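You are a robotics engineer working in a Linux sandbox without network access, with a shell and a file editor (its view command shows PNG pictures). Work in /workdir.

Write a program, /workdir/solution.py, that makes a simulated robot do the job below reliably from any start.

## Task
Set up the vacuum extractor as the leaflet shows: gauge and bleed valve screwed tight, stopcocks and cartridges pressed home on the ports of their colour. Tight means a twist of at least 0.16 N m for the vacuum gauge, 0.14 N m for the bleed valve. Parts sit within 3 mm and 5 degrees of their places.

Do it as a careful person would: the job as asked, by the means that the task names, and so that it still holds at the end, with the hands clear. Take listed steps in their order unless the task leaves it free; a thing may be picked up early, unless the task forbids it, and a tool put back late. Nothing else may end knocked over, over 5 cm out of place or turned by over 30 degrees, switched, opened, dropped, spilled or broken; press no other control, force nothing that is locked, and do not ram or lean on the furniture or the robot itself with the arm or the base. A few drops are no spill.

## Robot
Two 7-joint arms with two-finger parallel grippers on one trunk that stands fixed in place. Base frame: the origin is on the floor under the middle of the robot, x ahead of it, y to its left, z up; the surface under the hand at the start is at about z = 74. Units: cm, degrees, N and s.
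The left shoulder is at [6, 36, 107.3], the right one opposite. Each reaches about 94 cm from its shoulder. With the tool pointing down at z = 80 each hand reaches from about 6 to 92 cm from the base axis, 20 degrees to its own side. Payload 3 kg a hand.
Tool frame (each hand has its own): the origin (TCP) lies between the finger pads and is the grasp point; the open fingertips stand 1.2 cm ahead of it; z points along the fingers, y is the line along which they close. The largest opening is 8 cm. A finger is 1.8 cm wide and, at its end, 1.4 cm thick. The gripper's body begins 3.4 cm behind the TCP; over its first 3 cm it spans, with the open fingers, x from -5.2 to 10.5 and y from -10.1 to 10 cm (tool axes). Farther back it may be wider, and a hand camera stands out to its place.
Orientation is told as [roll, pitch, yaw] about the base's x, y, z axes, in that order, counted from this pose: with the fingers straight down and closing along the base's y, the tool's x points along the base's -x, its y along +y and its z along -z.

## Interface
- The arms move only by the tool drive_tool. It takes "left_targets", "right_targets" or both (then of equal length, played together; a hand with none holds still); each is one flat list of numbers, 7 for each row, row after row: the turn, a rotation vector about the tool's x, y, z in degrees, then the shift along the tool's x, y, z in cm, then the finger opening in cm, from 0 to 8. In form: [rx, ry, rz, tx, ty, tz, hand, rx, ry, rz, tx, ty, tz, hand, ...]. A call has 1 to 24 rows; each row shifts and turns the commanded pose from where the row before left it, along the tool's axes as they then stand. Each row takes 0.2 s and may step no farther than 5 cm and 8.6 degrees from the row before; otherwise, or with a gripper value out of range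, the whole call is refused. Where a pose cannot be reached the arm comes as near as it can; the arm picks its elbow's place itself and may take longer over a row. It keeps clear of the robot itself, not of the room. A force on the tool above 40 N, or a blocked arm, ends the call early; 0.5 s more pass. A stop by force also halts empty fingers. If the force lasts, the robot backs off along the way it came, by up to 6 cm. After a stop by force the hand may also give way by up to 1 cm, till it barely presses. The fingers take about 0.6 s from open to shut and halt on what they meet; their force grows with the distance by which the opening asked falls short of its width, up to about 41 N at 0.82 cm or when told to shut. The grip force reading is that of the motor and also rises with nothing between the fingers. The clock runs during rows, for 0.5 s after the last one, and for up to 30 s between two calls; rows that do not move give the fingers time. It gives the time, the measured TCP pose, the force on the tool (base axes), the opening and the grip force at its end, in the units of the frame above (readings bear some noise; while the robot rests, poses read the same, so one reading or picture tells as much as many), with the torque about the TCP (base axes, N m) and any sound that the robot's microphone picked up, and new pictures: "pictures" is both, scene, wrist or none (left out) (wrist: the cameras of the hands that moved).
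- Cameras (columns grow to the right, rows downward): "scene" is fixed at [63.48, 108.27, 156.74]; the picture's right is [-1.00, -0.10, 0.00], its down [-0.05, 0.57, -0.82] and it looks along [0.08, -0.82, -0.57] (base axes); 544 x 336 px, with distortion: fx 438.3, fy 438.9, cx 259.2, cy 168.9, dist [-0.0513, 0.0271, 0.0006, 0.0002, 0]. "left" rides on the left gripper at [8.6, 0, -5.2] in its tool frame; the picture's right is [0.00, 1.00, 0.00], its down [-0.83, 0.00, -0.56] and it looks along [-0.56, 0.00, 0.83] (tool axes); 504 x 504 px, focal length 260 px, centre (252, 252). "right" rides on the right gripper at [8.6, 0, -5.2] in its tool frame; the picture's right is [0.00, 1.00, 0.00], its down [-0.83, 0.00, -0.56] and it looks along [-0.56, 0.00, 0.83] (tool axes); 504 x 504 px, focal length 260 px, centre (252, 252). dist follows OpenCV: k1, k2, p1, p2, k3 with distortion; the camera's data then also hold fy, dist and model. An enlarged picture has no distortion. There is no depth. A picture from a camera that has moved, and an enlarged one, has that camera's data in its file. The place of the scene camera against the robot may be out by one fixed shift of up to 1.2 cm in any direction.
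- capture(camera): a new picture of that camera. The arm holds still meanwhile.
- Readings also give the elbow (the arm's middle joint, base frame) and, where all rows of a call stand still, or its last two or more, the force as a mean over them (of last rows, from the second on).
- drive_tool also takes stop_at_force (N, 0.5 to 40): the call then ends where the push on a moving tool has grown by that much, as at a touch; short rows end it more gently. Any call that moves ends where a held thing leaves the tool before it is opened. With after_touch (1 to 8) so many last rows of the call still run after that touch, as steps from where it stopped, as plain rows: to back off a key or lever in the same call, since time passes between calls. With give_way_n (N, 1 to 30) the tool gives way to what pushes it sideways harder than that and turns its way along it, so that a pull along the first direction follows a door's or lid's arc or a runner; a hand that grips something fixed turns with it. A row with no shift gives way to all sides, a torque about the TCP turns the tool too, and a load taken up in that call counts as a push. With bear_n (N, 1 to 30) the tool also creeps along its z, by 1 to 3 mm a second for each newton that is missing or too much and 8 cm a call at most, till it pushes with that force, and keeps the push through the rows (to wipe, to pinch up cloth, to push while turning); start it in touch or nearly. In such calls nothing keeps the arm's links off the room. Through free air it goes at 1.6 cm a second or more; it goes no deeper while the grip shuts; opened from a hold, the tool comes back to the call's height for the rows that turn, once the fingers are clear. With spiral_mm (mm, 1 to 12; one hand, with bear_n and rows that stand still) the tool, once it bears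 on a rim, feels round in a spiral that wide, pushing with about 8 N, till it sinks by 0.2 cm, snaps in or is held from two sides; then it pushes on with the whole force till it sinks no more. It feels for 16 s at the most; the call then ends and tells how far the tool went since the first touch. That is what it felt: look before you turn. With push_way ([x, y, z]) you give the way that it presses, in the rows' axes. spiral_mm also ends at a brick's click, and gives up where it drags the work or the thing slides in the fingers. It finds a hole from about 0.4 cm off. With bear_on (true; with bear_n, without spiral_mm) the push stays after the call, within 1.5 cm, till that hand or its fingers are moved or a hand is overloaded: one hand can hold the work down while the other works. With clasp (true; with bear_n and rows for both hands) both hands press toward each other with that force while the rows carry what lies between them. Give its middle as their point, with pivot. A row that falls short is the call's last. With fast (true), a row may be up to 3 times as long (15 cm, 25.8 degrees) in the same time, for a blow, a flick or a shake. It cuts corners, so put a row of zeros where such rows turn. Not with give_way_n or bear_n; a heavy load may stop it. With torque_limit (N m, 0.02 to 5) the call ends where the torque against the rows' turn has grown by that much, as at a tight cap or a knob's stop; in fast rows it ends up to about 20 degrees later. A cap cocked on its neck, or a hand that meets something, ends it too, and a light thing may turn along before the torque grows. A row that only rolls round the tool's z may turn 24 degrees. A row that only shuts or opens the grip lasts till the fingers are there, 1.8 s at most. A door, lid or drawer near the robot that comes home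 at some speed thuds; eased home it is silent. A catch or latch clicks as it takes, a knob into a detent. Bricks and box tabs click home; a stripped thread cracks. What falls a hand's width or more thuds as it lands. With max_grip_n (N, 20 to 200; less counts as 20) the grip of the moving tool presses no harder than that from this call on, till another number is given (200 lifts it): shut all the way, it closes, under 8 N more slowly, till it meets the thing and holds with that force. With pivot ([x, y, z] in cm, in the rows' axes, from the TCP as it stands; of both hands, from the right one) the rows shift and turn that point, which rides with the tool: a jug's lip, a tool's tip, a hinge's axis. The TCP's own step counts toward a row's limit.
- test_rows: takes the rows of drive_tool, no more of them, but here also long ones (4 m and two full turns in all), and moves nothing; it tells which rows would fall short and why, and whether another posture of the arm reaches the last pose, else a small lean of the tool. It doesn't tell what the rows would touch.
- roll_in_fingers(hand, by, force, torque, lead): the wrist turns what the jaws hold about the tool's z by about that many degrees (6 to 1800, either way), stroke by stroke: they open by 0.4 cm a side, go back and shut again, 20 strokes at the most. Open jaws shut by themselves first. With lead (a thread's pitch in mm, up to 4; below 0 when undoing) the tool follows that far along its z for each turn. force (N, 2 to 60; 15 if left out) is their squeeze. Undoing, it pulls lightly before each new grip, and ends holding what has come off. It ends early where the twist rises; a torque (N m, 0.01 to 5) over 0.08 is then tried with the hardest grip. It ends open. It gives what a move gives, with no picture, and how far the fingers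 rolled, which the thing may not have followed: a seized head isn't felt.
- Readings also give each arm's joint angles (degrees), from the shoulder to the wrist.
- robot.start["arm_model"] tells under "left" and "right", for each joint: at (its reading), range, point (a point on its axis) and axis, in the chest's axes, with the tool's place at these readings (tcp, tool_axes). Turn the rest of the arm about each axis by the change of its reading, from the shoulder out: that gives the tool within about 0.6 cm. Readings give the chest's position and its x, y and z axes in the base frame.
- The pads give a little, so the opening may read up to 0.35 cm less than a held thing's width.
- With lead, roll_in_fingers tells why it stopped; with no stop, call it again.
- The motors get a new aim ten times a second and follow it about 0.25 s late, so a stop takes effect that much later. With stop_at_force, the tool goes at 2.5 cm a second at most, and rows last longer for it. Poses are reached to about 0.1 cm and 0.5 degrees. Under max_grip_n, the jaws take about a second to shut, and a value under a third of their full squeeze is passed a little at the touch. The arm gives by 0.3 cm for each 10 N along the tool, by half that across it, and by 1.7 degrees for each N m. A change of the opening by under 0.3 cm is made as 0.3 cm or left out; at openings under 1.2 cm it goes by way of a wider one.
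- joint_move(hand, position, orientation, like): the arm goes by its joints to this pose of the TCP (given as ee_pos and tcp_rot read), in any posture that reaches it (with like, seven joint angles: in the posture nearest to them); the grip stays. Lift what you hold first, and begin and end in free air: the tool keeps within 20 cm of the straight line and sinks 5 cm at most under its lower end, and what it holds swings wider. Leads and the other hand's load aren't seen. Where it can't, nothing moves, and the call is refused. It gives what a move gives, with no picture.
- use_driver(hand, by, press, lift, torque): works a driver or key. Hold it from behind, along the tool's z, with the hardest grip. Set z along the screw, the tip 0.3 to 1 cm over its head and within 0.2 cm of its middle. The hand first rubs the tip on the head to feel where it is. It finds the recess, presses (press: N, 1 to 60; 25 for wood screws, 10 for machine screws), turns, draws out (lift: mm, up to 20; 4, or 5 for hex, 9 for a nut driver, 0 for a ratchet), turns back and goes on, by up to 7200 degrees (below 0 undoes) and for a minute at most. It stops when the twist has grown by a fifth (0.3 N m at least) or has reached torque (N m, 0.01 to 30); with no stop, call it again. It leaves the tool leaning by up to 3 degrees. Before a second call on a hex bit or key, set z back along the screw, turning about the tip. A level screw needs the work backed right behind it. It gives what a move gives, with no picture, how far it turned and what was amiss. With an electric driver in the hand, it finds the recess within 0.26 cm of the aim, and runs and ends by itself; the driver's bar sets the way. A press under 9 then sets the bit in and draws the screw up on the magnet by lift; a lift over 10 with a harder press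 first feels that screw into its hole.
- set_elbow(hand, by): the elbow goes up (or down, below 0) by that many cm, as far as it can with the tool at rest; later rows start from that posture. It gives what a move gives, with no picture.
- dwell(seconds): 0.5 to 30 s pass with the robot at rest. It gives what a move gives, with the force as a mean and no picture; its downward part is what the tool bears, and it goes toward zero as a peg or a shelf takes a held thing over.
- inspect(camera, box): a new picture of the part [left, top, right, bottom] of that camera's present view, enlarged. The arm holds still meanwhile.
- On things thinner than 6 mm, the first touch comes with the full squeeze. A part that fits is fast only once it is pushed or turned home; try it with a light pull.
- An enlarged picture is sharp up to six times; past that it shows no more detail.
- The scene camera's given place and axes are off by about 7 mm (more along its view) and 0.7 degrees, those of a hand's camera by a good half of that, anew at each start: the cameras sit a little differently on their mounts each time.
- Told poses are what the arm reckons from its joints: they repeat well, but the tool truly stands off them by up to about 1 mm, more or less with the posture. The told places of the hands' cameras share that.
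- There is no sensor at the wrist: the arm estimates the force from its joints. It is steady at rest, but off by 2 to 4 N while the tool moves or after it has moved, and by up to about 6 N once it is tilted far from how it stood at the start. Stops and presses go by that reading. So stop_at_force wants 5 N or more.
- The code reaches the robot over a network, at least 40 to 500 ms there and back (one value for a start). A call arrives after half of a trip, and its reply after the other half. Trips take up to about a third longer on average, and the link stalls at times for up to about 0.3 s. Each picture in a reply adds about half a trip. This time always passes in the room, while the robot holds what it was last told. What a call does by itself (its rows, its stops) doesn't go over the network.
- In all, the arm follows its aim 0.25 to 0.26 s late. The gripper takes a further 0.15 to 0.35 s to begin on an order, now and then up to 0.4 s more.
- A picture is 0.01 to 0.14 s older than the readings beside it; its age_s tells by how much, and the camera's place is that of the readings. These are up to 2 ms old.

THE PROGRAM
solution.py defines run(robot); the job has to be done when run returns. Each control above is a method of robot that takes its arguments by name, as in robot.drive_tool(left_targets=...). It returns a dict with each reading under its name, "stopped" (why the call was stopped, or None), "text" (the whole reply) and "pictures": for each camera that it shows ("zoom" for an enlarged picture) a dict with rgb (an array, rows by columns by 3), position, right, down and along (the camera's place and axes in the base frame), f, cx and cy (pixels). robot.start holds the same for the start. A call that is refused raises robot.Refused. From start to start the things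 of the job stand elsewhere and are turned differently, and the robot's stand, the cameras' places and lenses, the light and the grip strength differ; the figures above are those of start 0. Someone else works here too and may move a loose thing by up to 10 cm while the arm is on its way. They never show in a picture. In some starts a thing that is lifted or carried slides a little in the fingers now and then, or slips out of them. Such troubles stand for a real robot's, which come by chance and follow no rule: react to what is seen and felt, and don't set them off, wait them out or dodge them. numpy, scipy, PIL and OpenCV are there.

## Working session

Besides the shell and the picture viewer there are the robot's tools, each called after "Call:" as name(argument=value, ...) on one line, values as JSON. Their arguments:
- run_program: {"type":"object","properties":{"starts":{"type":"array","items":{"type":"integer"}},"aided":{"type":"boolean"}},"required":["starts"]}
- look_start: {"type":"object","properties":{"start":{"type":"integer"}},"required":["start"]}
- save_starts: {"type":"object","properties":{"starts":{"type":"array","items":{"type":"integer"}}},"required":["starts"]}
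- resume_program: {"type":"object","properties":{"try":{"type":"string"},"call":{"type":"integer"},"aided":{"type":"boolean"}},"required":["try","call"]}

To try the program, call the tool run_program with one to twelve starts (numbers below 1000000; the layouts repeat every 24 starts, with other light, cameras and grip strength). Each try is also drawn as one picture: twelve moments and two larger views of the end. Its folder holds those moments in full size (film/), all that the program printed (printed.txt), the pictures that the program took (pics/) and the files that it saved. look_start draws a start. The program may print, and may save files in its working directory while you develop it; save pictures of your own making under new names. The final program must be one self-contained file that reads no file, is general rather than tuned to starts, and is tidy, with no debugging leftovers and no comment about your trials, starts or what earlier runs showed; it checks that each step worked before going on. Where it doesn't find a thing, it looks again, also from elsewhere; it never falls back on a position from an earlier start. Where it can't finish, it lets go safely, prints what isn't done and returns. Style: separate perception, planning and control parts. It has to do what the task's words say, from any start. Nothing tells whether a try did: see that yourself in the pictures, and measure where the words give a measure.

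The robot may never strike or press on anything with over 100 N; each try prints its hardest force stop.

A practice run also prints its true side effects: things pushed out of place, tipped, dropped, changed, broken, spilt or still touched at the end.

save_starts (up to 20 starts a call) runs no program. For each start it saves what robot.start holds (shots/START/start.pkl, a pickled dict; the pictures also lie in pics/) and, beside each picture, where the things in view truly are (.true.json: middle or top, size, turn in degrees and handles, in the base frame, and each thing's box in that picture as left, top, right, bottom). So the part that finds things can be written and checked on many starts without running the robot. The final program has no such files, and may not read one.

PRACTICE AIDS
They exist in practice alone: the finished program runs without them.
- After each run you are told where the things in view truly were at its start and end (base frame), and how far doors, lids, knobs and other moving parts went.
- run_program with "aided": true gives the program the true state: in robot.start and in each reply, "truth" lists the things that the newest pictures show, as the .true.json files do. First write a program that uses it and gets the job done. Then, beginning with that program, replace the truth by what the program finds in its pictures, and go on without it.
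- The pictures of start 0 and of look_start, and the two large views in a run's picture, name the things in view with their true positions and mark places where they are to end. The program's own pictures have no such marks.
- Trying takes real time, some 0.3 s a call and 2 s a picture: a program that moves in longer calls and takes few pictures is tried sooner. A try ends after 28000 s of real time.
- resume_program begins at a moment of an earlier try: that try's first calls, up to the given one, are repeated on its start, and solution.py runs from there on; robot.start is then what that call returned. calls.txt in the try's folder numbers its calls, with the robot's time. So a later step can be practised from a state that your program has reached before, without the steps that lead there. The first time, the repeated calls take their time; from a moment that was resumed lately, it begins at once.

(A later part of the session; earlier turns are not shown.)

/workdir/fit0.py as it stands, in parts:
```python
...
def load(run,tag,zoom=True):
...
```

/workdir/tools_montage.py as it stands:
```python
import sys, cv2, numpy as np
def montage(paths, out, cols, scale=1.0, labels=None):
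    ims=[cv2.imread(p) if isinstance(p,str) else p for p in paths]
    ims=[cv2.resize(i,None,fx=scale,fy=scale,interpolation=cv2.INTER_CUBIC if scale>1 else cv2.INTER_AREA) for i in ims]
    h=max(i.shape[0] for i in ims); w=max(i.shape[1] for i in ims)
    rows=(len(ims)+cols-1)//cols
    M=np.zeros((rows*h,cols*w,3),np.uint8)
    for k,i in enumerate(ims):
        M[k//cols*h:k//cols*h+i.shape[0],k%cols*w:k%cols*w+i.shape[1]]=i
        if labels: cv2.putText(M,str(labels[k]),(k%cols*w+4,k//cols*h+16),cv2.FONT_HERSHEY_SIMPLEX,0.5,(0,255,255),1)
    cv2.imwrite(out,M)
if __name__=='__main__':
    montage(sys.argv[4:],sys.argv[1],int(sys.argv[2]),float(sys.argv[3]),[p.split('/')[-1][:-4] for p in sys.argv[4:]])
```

Call:
run_program(starts=[1,3,6,9,10,13,15,21])

```text
start 1: the program ran to its end; ended at 11 s after 8 calls; force stops 0; side effects: none; picture: runs/009_start1/film.png
truly, at the start (base frame, cm): extractor tank middle [78.9, 7.4, 79.8], turned -98.0 degrees; collection rack middle [60.9, 24.0, 79.0], turned -87.0 degrees; collection tube middle [81.1, 39.4, 79.3], turned -58.0 degrees; collection tube middle [83.5, 35.6, 79.3], turned -58.0 degrees; collection tube middle [85.8, 31.7, 79.3], turned -58.0 degrees; collection tube middle [88.2, 27.9, 79.3], turned -58.0 degrees; extractor lid middle [58.5, -18.9, 76.6], turned -89.0 degrees; vacuum gauge middle [69.3, 25.7, 76.5], turned -95.0 degrees; bleed valve middle [68.7, 19.7, 76.4], turned -95.0 degrees; red stopcock middle [72.9, -17.5, 76.3], turned -66.0 degrees; yellow stopcock middle [69.2, -9.3, 76.3], turned -66.0 degrees; green stopcock middle [74.8, -21.6, 76.3], turned -66.0 degrees; blue stopcock middle [71.1, -13.4, 76.3], turned -66.0 degrees; red extraction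 cartridge middle [83.7, -19.6, 78.2], turned -81.0 degrees; yellow extraction cartridge middle [85.1, -28.5, 78.2], turned -81.0 degrees; green extraction cartridge middle [82.9, -15.2, 78.2], turned -81.0 degrees
truly, at the end (base frame, cm): extractor tank middle [78.9, 7.4, 79.8], turned -98.0 degrees; collection rack middle [60.9, 24.0, 79.0], turned -87.0 degrees; collection tube middle [81.1, 39.4, 79.3], turned -58.0 degrees; collection tube middle [83.5, 35.6, 79.3], turned -58.0 degrees; collection tube middle [85.8, 31.7, 79.3], turned -58.0 degrees; collection tube middle [88.2, 27.9, 79.3], turned -58.0 degrees; extractor lid middle [58.5, -18.9, 76.6], turned -89.0 degrees; vacuum gauge middle [69.3, 25.7, 76.5], turned -95.0 degrees; bleed valve middle [68.7, 19.7, 76.4], turned -95.0 degrees; red stopcock middle [72.9, -17.5, 76.3], turned -66.0 degrees; yellow stopcock middle [69.2, -9.3, 76.3], turned -66.0 degrees; green stopcock middle [74.8, -21.6, 76.3], turned -66.0 degrees; blue stopcock middle [71.1, -13.4, 76.3], turned -66.0 degrees; red extraction cartridge middle [83.7, -19.6, 78.2], turned -81.0 degrees; yellow extraction cartridge middle [85.1, -28.5, 78.2], turned -81.0 degrees; green extraction cartridge middle [82.9, -15.2, 78.2], turned -81.0 degrees

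start 3: the program crashed; ended at 0 s after 1 calls; force stops 0; side effects: none; picture: runs/009_start3/film.png
truly, at the start (base frame, cm): extractor tank middle [74.7, 7.0, 79.8], turned -58.0 degrees; collection rack middle [61.7, 39.4, 79.0], turned -92.0 degrees; collection tube middle [85.0, 39.9, 79.3], turned -95.0 degrees; collection tube middle [84.6, 35.4, 79.3], turned -95.0 degrees; collection tube middle [84.1, 30.9, 79.3], turned -95.0 degrees; collection tube middle [83.7, 26.4, 79.3], turned -95.0 degrees; extractor lid middle [59.0, -20.7, 76.6], turned -94.0 degrees; vacuum gauge middle [70.7, 31.5, 76.5], turned -68.0 degrees; bleed valve middle [72.9, 25.9, 76.4], turned -68.0 degrees; red stopcock middle [72.8, -17.6, 76.3], turned -102.0 degrees; yellow stopcock middle [74.6, -8.8, 76.3], turned -102.0 degrees; green stopcock middle [71.8, -22.0, 76.3], turned -102.0 degrees; blue stopcock middle [73.7, -13.2, 76.3], turned -102.0 degrees; red extraction cartridge middle [81.4, -18.3, 78.2], turned -82.0 degrees; yellow extraction cartridge middle [82.6, -27.2, 78.2], turned -82.0 degrees; green extraction cartridge middle [80.8, -13.8, 78.2], turned -82.0 degrees
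truly, at the end (base frame, cm): extractor tank middle [74.7, 7.0, 79.8], turned -58.0 degrees; collection rack middle [61.7, 39.4, 79.0], turned -92.0 degrees; collection tube middle [85.0, 39.9, 79.3], turned -95.0 degrees; collection tube middle [84.6, 35.4, 79.3], turned -95.0 degrees; collection tube middle [84.1, 30.9, 79.3], turned -95.0 degrees; collection tube middle [83.7, 26.4, 79.3], turned -95.0 degrees; extractor lid middle [59.0, -20.7, 76.6], turned -94.0 degrees; vacuum gauge middle [70.7, 31.5, 76.5], turned -68.0 degrees; bleed valve middle [72.9, 25.9, 76.4], turned -68.0 degrees; red stopcock middle [72.8, -17.6, 76.3], turned -102.0 degrees; yellow stopcock middle [74.6, -8.8, 76.3], turned -102.0 degrees; green stopcock middle [71.8, -22.0, 76.3], turned -102.0 degrees; blue stopcock middle [73.7, -13.2, 76.3], turned -102.0 degrees; red extraction cartridge middle [81.4, -18.3, 78.2], turned -82.0 degrees; yellow extraction cartridge middle [82.6, -27.2, 78.2], turned -82.0 degrees; green extraction cartridge middle [80.8, -13.8, 78.2], turned -82.0 degrees
Traceback (most recent call last):
  File "solution.py", line 47, in run
    b.go('right',[52,-42,108],rpy([0,0,0]))
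    ~~~~^^^^^^^^^^^^^^^^^^^^^^^^^^^^^^^^^^^
  File "solution.py", line 24, in go
    r=s.upd(s.r.drive_tool(**{h+'_targets':[float(x) for row in rows[i:i+24] for x in row]},**kw))
            ~~~~~~~~~~~~~~^^^^^^^^^^^^^^^^^^^^^^^^^^^^^^^^^^^^^^^^^^^^^^^^^^^^^^^^^^^^^^^^^^^^^^^
Refused: 8.01 is not a number from 0 to 8

start 6: the program ran to its end; ended at 12 s after 8 calls; force stops 0; side effects: none; picture: runs/009_start6/film.png
truly, at the start (base frame, cm): extractor tank middle [76.0, 6.8, 79.8], turned -103.0 degrees; collection rack middle [59.4, 33.3, 79.0], turned -84.0 degrees; collection tube middle [86.0, 42.9, 79.3], turned -95.0 degrees; collection tube middle [85.6, 38.5, 79.3], turned -95.0 degrees; collection tube middle [85.3, 34.0, 79.3], turned -95.0 degrees; collection tube middle [84.9, 29.5, 79.3], turned -95.0 degrees; extractor lid middle [58.9, -22.3, 76.6], turned -93.0 degrees; vacuum gauge middle [72.3, 29.2, 76.5], turned -92.0 degrees; bleed valve middle [72.1, 23.2, 76.4], turned -92.0 degrees; red stopcock middle [74.9, -26.8, 76.3], turned -86.0 degrees; yellow stopcock middle [74.2, -17.9, 76.3], turned -86.0 degrees; green stopcock middle [75.2, -31.3, 76.3], turned -86.0 degrees; blue stopcock middle [74.5, -22.4, 76.3], turned -86.0 degrees; red extraction cartridge middle [86.8, -16.5, 78.2], turned -107.0 degrees; yellow extraction cartridge middle [84.2, -25.1, 78.2], turned -107.0 degrees; green extraction cartridge middle [88.1, -12.2, 78.2], turned -107.0 degrees
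truly, at the end (base frame, cm): extractor tank middle [76.0, 6.8, 79.8], turned -103.0 degrees; collection rack middle [59.4, 33.3, 79.0], turned -84.0 degrees; collection tube middle [86.0, 42.9, 79.3], turned -95.0 degrees; collection tube middle [85.6, 38.5, 79.3], turned -95.0 degrees; collection tube middle [85.3, 34.0, 79.3], turned -95.0 degrees; collection tube middle [84.9, 29.5, 79.3], turned -95.0 degrees; extractor lid middle [58.9, -22.3, 76.6], turned -93.0 degrees; vacuum gauge middle [72.3, 29.2, 76.5], turned -92.0 degrees; bleed valve middle [72.1, 23.2, 76.4], turned -92.0 degrees; red stopcock middle [74.9, -26.8, 76.3], turned -86.0 degrees; yellow stopcock middle [74.2, -17.9, 76.3], turned -86.0 degrees; green stopcock middle [75.2, -31.3, 76.3], turned -86.0 degrees; blue stopcock middle [74.5, -22.4, 76.3], turned -86.0 degrees; red extraction cartridge middle [86.8, -16.5, 78.2], turned -107.0 degrees; yellow extraction cartridge middle [84.2, -25.1, 78.2], turned -107.0 degrees; green extraction cartridge middle [88.1, -12.2, 78.2], turned -107.0 degrees

start 9: the program ran to its end; ended at 14 s after 8 calls; force stops 0; side effects: none; picture: runs/009_start9/film.png
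truly, at the start (base frame, cm): extractor tank middle [71.8, 8.3, 79.8], turned -118.0 degrees; collection rack middle [58.9, 35.3, 79.0], turned -90.0 degrees; collection tube middle [83.0, 44.2, 79.3], turned -105.0 degrees; collection tube middle [81.8, 39.8, 79.3], turned -105.0 degrees; collection tube middle [80.7, 35.5, 79.3], turned -105.0 degrees; collection tube middle [79.5, 31.1, 79.3], turned -105.0 degrees; extractor lid middle [58.1, -25.1, 76.6], turned -92.0 degrees; vacuum gauge middle [68.2, 34.0, 76.5], turned -99.0 degrees; bleed valve middle [67.3, 28.1, 76.4], turned -99.0 degrees; red stopcock middle [71.1, -22.2, 76.3], turned -93.0 degrees; yellow stopcock middle [71.6, -13.2, 76.3], turned -93.0 degrees; green stopcock middle [70.9, -26.7, 76.3], turned -93.0 degrees; blue stopcock middle [71.3, -17.7, 76.3], turned -93.0 degrees; red extraction cartridge middle [80.0, -14.1, 78.2], turned -72.0 degrees; yellow extraction cartridge middle [82.8, -22.7, 78.2], turned -72.0 degrees; green extraction cartridge middle [78.6, -9.9, 78.2], turned -72.0 degrees
truly, at the end (base frame, cm): extractor tank middle [71.8, 8.3, 79.8], turned -118.0 degrees; collection rack middle [58.9, 35.3, 79.0], turned -90.0 degrees; collection tube middle [83.0, 44.2, 79.3], turned -105.0 degrees; collection tube middle [81.8, 39.8, 79.3], turned -105.0 degrees; collection tube middle [80.7, 35.5, 79.3], turned -105.0 degrees; collection tube middle [79.5, 31.1, 79.3], turned -105.0 degrees; extractor lid middle [58.1, -25.1, 76.6], turned -92.0 degrees; vacuum gauge middle [68.2, 34.0, 76.5], turned -99.0 degrees; bleed valve middle [67.3, 28.1, 76.4], turned -99.0 degrees; red stopcock middle [71.1, -22.2, 76.3], turned -93.0 degrees; yellow stopcock middle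 [71.6, -13.2, 76.3], turned -93.0 degrees; green stopcock middle [70.9, -26.7, 76.3], turned -93.0 degrees; blue stopcock middle [71.3, -17.7, 76.3], turned -93.0 degrees; red extraction cartridge middle [80.0, -14.1, 78.2], turned -72.0 degrees; yellow extraction cartridge middle [82.8, -22.7, 78.2], turned -72.0 degrees; green extraction cartridge middle [78.6, -9.9, 78.2], turned -72.0 degrees

start 10: the program ran to its end; ended at 15 s after 8 calls; force stops 0; side effects: none; picture: runs/009_start10/film.png
truly, at the start (base frame, cm): extractor tank middle [78.1, 6.3, 79.8], turned -74.0 degrees; collection rack middle [58.5, 34.5, 79.0], turned -92.0 degrees; collection tube middle [85.3, 42.3, 79.3], turned -112.0 degrees; collection tube middle [83.6, 38.1, 79.3], turned -112.0 degrees; collection tube middle [81.9, 34.0, 79.3], turned -112.0 degrees; collection tube middle [80.2, 29.8, 79.3], turned -112.0 degrees; extractor lid middle [59.0, -12.4, 76.6], turned -88.0 degrees; vacuum gauge middle [69.8, 35.3, 76.5], turned -111.0 degrees; bleed valve middle [67.6, 29.7, 76.4], turned -111.0 degrees; red stopcock middle [72.1, -20.0, 76.3], turned -70.0 degrees; yellow stopcock middle [69.1, -11.5, 76.3], turned -70.0 degrees; green stopcock middle [73.6, -24.3, 76.3], turned -70.0 degrees; blue stopcock middle [70.6, -15.8, 76.3], turned -70.0 degrees; red extraction cartridge middle [83.7, -23.2, 78.2], turned -69.0 degrees; yellow extraction cartridge middle [86.9, -31.6, 78.2], turned -69.0 degrees; green extraction cartridge middle [82.1, -19.0, 78.2], turned -69.0 degrees
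truly, at the end (base frame, cm): extractor tank middle [78.1, 6.3, 79.8], turned -74.0 degrees; collection rack middle [58.5, 34.5, 79.0], turned -92.0 degrees; collection tube middle [85.3, 42.3, 79.3], turned -112.0 degrees; collection tube middle [83.6, 38.1, 79.3], turned -112.0 degrees; collection tube middle [81.9, 34.0, 79.3], turned -112.0 degrees; collection tube middle [80.2, 29.8, 79.3], turned -112.0 degrees; extractor lid middle [59.0, -12.4, 76.6], turned -88.0 degrees; vacuum gauge middle [69.8, 35.3, 76.5], turned -111.0 degrees; bleed valve middle [67.6, 29.7, 76.4], turned -111.0 degrees; red stopcock middle [72.1, -20.0, 76.3], turned -70.0 degrees; yellow stopcock middle [69.1, -11.5, 76.3], turned -70.0 degrees; green stopcock middle [73.6, -24.3, 76.3], turned -70.0 degrees; blue stopcock middle [70.6, -15.8, 76.3], turned -70.0 degrees; red extraction cartridge middle [83.7, -23.2, 78.2], turned -69.0 degrees; yellow extraction cartridge middle [86.9, -31.6, 78.2], turned -69.0 degrees; green extraction cartridge middle [82.1, -19.0, 78.2], turned -69.0 degrees

start 13: the program ran to its end; ended at 13 s after 8 calls; force stops 0; side effects: none; picture: runs/009_start13/film.png
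truly, at the start (base frame, cm): extractor tank middle [76.6, 2.8, 79.8], turned -74.0 degrees; collection rack middle [59.9, 35.3, 79.0], turned -83.0 degrees; collection tube middle [87.0, 32.3, 79.3], turned -120.0 degrees; collection tube middle [84.7, 28.4, 79.3], turned -120.0 degrees; collection tube middle [82.5, 24.5, 79.3], turned -120.0 degrees; collection tube middle [80.2, 20.6, 79.3], turned -120.0 degrees; extractor lid middle [62.3, -13.4, 76.6], turned -91.0 degrees; vacuum gauge middle [71.9, 26.2, 76.5], turned -115.0 degrees; bleed valve middle [69.4, 20.7, 76.4], turned -115.0 degrees; red stopcock middle [70.0, -25.6, 76.3], turned -88.0 degrees; yellow stopcock middle [69.8, -16.6, 76.3], turned -88.0 degrees; green stopcock middle [70.2, -30.1, 76.3], turned -88.0 degrees; blue stopcock middle [69.9, -21.1, 76.3], turned -88.0 degrees; red extraction cartridge middle [84.4, -19.1, 78.2], turned -124.0 degrees; yellow extraction cartridge middle [79.4, -26.6, 78.2], turned -124.0 degrees; green extraction cartridge middle [86.9, -15.4, 78.2], turned -124.0 degrees
truly, at the end (base frame, cm): extractor tank middle [76.6, 2.8, 79.8], turned -74.0 degrees; collection rack middle [59.9, 35.3, 79.0], turned -83.0 degrees; collection tube middle [87.0, 32.3, 79.3], turned -120.0 degrees; collection tube middle [84.7, 28.4, 79.3], turned -120.0 degrees; collection tube middle [82.5, 24.5, 79.3], turned -120.0 degrees; collection tube middle [80.2, 20.6, 79.3], turned -120.0 degrees; extractor lid middle [62.3, -13.4, 76.6], turned -91.0 degrees; vacuum gauge middle [71.9, 26.2, 76.5], turned -115.0 degrees; bleed valve middle [69.4, 20.7, 76.4], turned -115.0 degrees; red stopcock middle [70.0, -25.6, 76.3], turned -88.0 degrees; yellow stopcock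 middle [69.8, -16.6, 76.3], turned -88.0 degrees; green stopcock middle [70.2, -30.1, 76.3], turned -88.0 degrees; blue stopcock middle [69.9, -21.1, 76.3], turned -88.0 degrees; red extraction cartridge middle [84.4, -19.1, 78.2], turned -124.0 degrees; yellow extraction cartridge middle [79.4, -26.6, 78.2], turned -124.0 degrees; green extraction cartridge middle [86.9, -15.4, 78.2], turned -124.0 degrees

start 15: the program ran to its end; ended at 11 s after 8 calls; force stops 0; side effects: none; picture: runs/009_start15/film.png
truly, at the start (base frame, cm): extractor tank middle [70.6, 5.0, 79.8], turned -106.0 degrees; collection rack middle [59.2, 32.2, 79.0], turned -87.0 degrees; collection tube middle [83.9, 38.8, 79.3], turned -87.0 degrees; collection tube middle [84.1, 34.3, 79.3], turned -87.0 degrees; collection tube middle [84.3, 29.8, 79.3], turned -87.0 degrees; collection tube middle [84.6, 25.3, 79.3], turned -87.0 degrees; extractor lid middle [62.0, -25.8, 76.6], turned -96.0 degrees; vacuum gauge middle [68.5, 35.7, 76.5], turned -82.0 degrees; bleed valve middle [69.3, 29.8, 76.4], turned -82.0 degrees; red stopcock middle [75.6, -25.8, 76.3], turned -80.0 degrees; yellow stopcock middle [73.9, -16.9, 76.3], turned -80.0 degrees; green stopcock middle [76.4, -30.2, 76.3], turned -80.0 degrees; blue stopcock middle [74.8, -21.3, 76.3], turned -80.0 degrees; red extraction cartridge middle [88.3, -17.8, 78.2], turned -117.0 degrees; yellow extraction cartridge middle [84.2, -25.8, 78.2], turned -117.0 degrees; green extraction cartridge middle [90.4, -13.8, 78.2], turned -117.0 degrees
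truly, at the end (base frame, cm): extractor tank middle [70.6, 5.0, 79.8], turned -106.0 degrees; collection rack middle [59.2, 32.2, 79.0], turned -87.0 degrees; collection tube middle [83.9, 38.8, 79.3], turned -87.0 degrees; collection tube middle [84.1, 34.3, 79.3], turned -87.0 degrees; collection tube middle [84.3, 29.8, 79.3], turned -87.0 degrees; collection tube middle [84.6, 25.3, 79.3], turned -87.0 degrees; extractor lid middle [62.0, -25.8, 76.6], turned -96.0 degrees; vacuum gauge middle [68.5, 35.7, 76.5], turned -82.0 degrees; bleed valve middle [69.3, 29.8, 76.4], turned -82.0 degrees; red stopcock middle [75.6, -25.8, 76.3], turned -80.0 degrees; yellow stopcock middle [73.9, -16.9, 76.3], turned -80.0 degrees; green stopcock middle [76.4, -30.2, 76.3], turned -80.0 degrees; blue stopcock middle [74.8, -21.3, 76.3], turned -80.0 degrees; red extraction cartridge middle [88.3, -17.8, 78.2], turned -117.0 degrees; yellow extraction cartridge middle [84.2, -25.8, 78.2], turned -117.0 degrees; green extraction cartridge middle [90.4, -13.8, 78.2], turned -117.0 degrees

start 21: the program crashed; ended at 0 s after 1 calls; force stops 0; side effects: none; picture: runs/009_start21/film.png
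truly, at the start (base frame, cm): extractor tank middle [71.0, 8.9, 79.8], turned -86.0 degrees; collection rack middle [60.5, 32.4, 79.0], turned -88.0 degrees; collection tube middle [81.0, 41.1, 79.3], turned -54.0 degrees; collection tube middle [83.7, 37.5, 79.3], turned -54.0 degrees; collection tube middle [86.4, 33.8, 79.3], turned -54.0 degrees; collection tube middle [89.0, 30.2, 79.3], turned -54.0 degrees; extractor lid middle [59.3, -25.3, 76.6], turned -89.0 degrees; vacuum gauge middle [71.7, 33.2, 76.5], turned -107.0 degrees; bleed valve middle [69.9, 27.4, 76.4], turned -107.0 degrees; red stopcock middle [68.1, -20.4, 76.3], turned -88.0 degrees; yellow stopcock middle [67.9, -11.4, 76.3], turned -88.0 degrees; green stopcock middle [68.2, -24.9, 76.3], turned -88.0 degrees; blue stopcock middle [68.0, -15.9, 76.3], turned -88.0 degrees; red extraction cartridge middle [86.5, -13.5, 78.2], turned -117.0 degrees; yellow extraction cartridge middle [82.5, -21.6, 78.2], turned -117.0 degrees; green extraction cartridge middle [88.6, -9.5, 78.2], turned -117.0 degrees
truly, at the end (base frame, cm): extractor tank middle [71.0, 8.9, 79.8], turned -86.0 degrees; collection rack middle [60.5, 32.4, 79.0], turned -88.0 degrees; collection tube middle [81.0, 41.1, 79.3], turned -54.0 degrees; collection tube middle [83.7, 37.5, 79.3], turned -54.0 degrees; collection tube middle [86.4, 33.8, 79.3], turned -54.0 degrees; collection tube middle [89.0, 30.2, 79.3], turned -54.0 degrees; extractor lid middle [59.3, -25.3, 76.6], turned -89.0 degrees; vacuum gauge middle [71.7, 33.2, 76.5], turned -107.0 degrees; bleed valve middle [69.9, 27.4, 76.4], turned -107.0 degrees; red stopcock middle [68.1, -20.4, 76.3], turned -88.0 degrees; yellow stopcock middle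 [67.9, -11.4, 76.3], turned -88.0 degrees; green stopcock middle [68.2, -24.9, 76.3], turned -88.0 degrees; blue stopcock middle [68.0, -15.9, 76.3], turned -88.0 degrees; red extraction cartridge middle [86.5, -13.5, 78.2], turned -117.0 degrees; yellow extraction cartridge middle [82.5, -21.6, 78.2], turned -117.0 degrees; green extraction cartridge middle [88.6, -9.5, 78.2], turned -117.0 degrees
Traceback (most recent call last):
  File "solution.py", line 47, in run
    b.go('right',[52,-42,108],rpy([0,0,0]))
    ~~~~^^^^^^^^^^^^^^^^^^^^^^^^^^^^^^^^^^^
  File "solution.py", line 24, in go
    r=s.upd(s.r.drive_tool(**{h+'_targets':[float(x) for row in rows[i:i+24] for x in row]},**kw))
            ~~~~~~~~~~~~~~^^^^^^^^^^^^^^^^^^^^^^^^^^^^^^^^^^^^^^^^^^^^^^^^^^^^^^^^^^^^^^^^^^^^^^^
Refused: 8.01 is not a number from 0 to 8
```

```bash
cd /workdir; ls runs; python3 - <<'E'
import glob,pickle,cv2
from tools_montage import montage
ims=[];lab=[]
for d in sorted(glob.glob('runs/*'))[-8:]:
    for p in pickle.load(open(d+'/log.pkl','rb'))[::-1]: ims.append(p['rgb'][40:420,:,::-1]); lab.append(d[9:])
montage(ims,'tmp/m.png',4,0.85,lab)
E
```

```text
003_start0
004_start0
005_start0
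006_start0
007_start0
008_start0
009_start1
009_start10
009_start13
009_start15
009_start21
009_start3
009_start6
009_start9Traceback (most recent call last):
  File "<stdin>", line 5, in <module>
FileNotFoundError: [Errno 2] No such file or directory: 'runs/009_start21/log.pkl'
```

View /workdir/tmp/m.png

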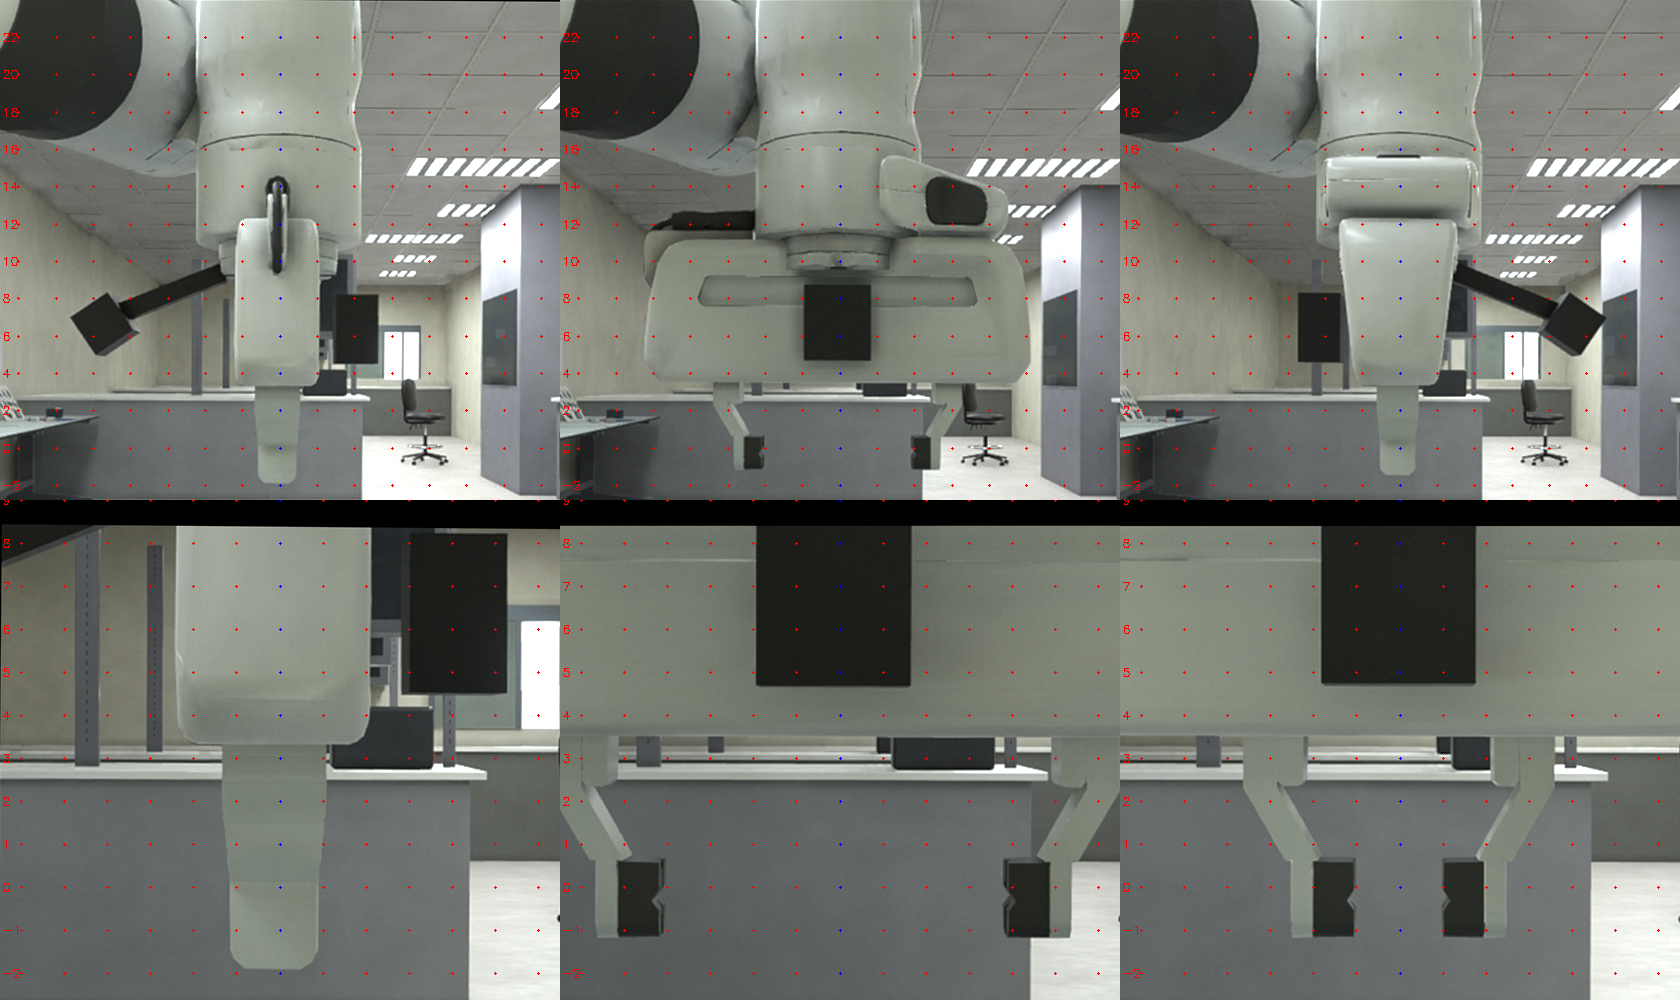

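```bash
cd /workdir; rm tmp/m.png; python3 - <<'E'
import glob,pickle,cv2
from tools_montage import montage
ims=[];lab=[]
for d in sorted(glob.glob('runs/009*/log.pkl')):
    for p in pickle.load(open(d,'rb'))[::-1]: ims.append(p['rgb'][40:420,:,::-1]); lab.append(d[9:-8])
montage(ims,'tmp/m.png',4,0.85,lab)
E
```

```text
(no output)
```

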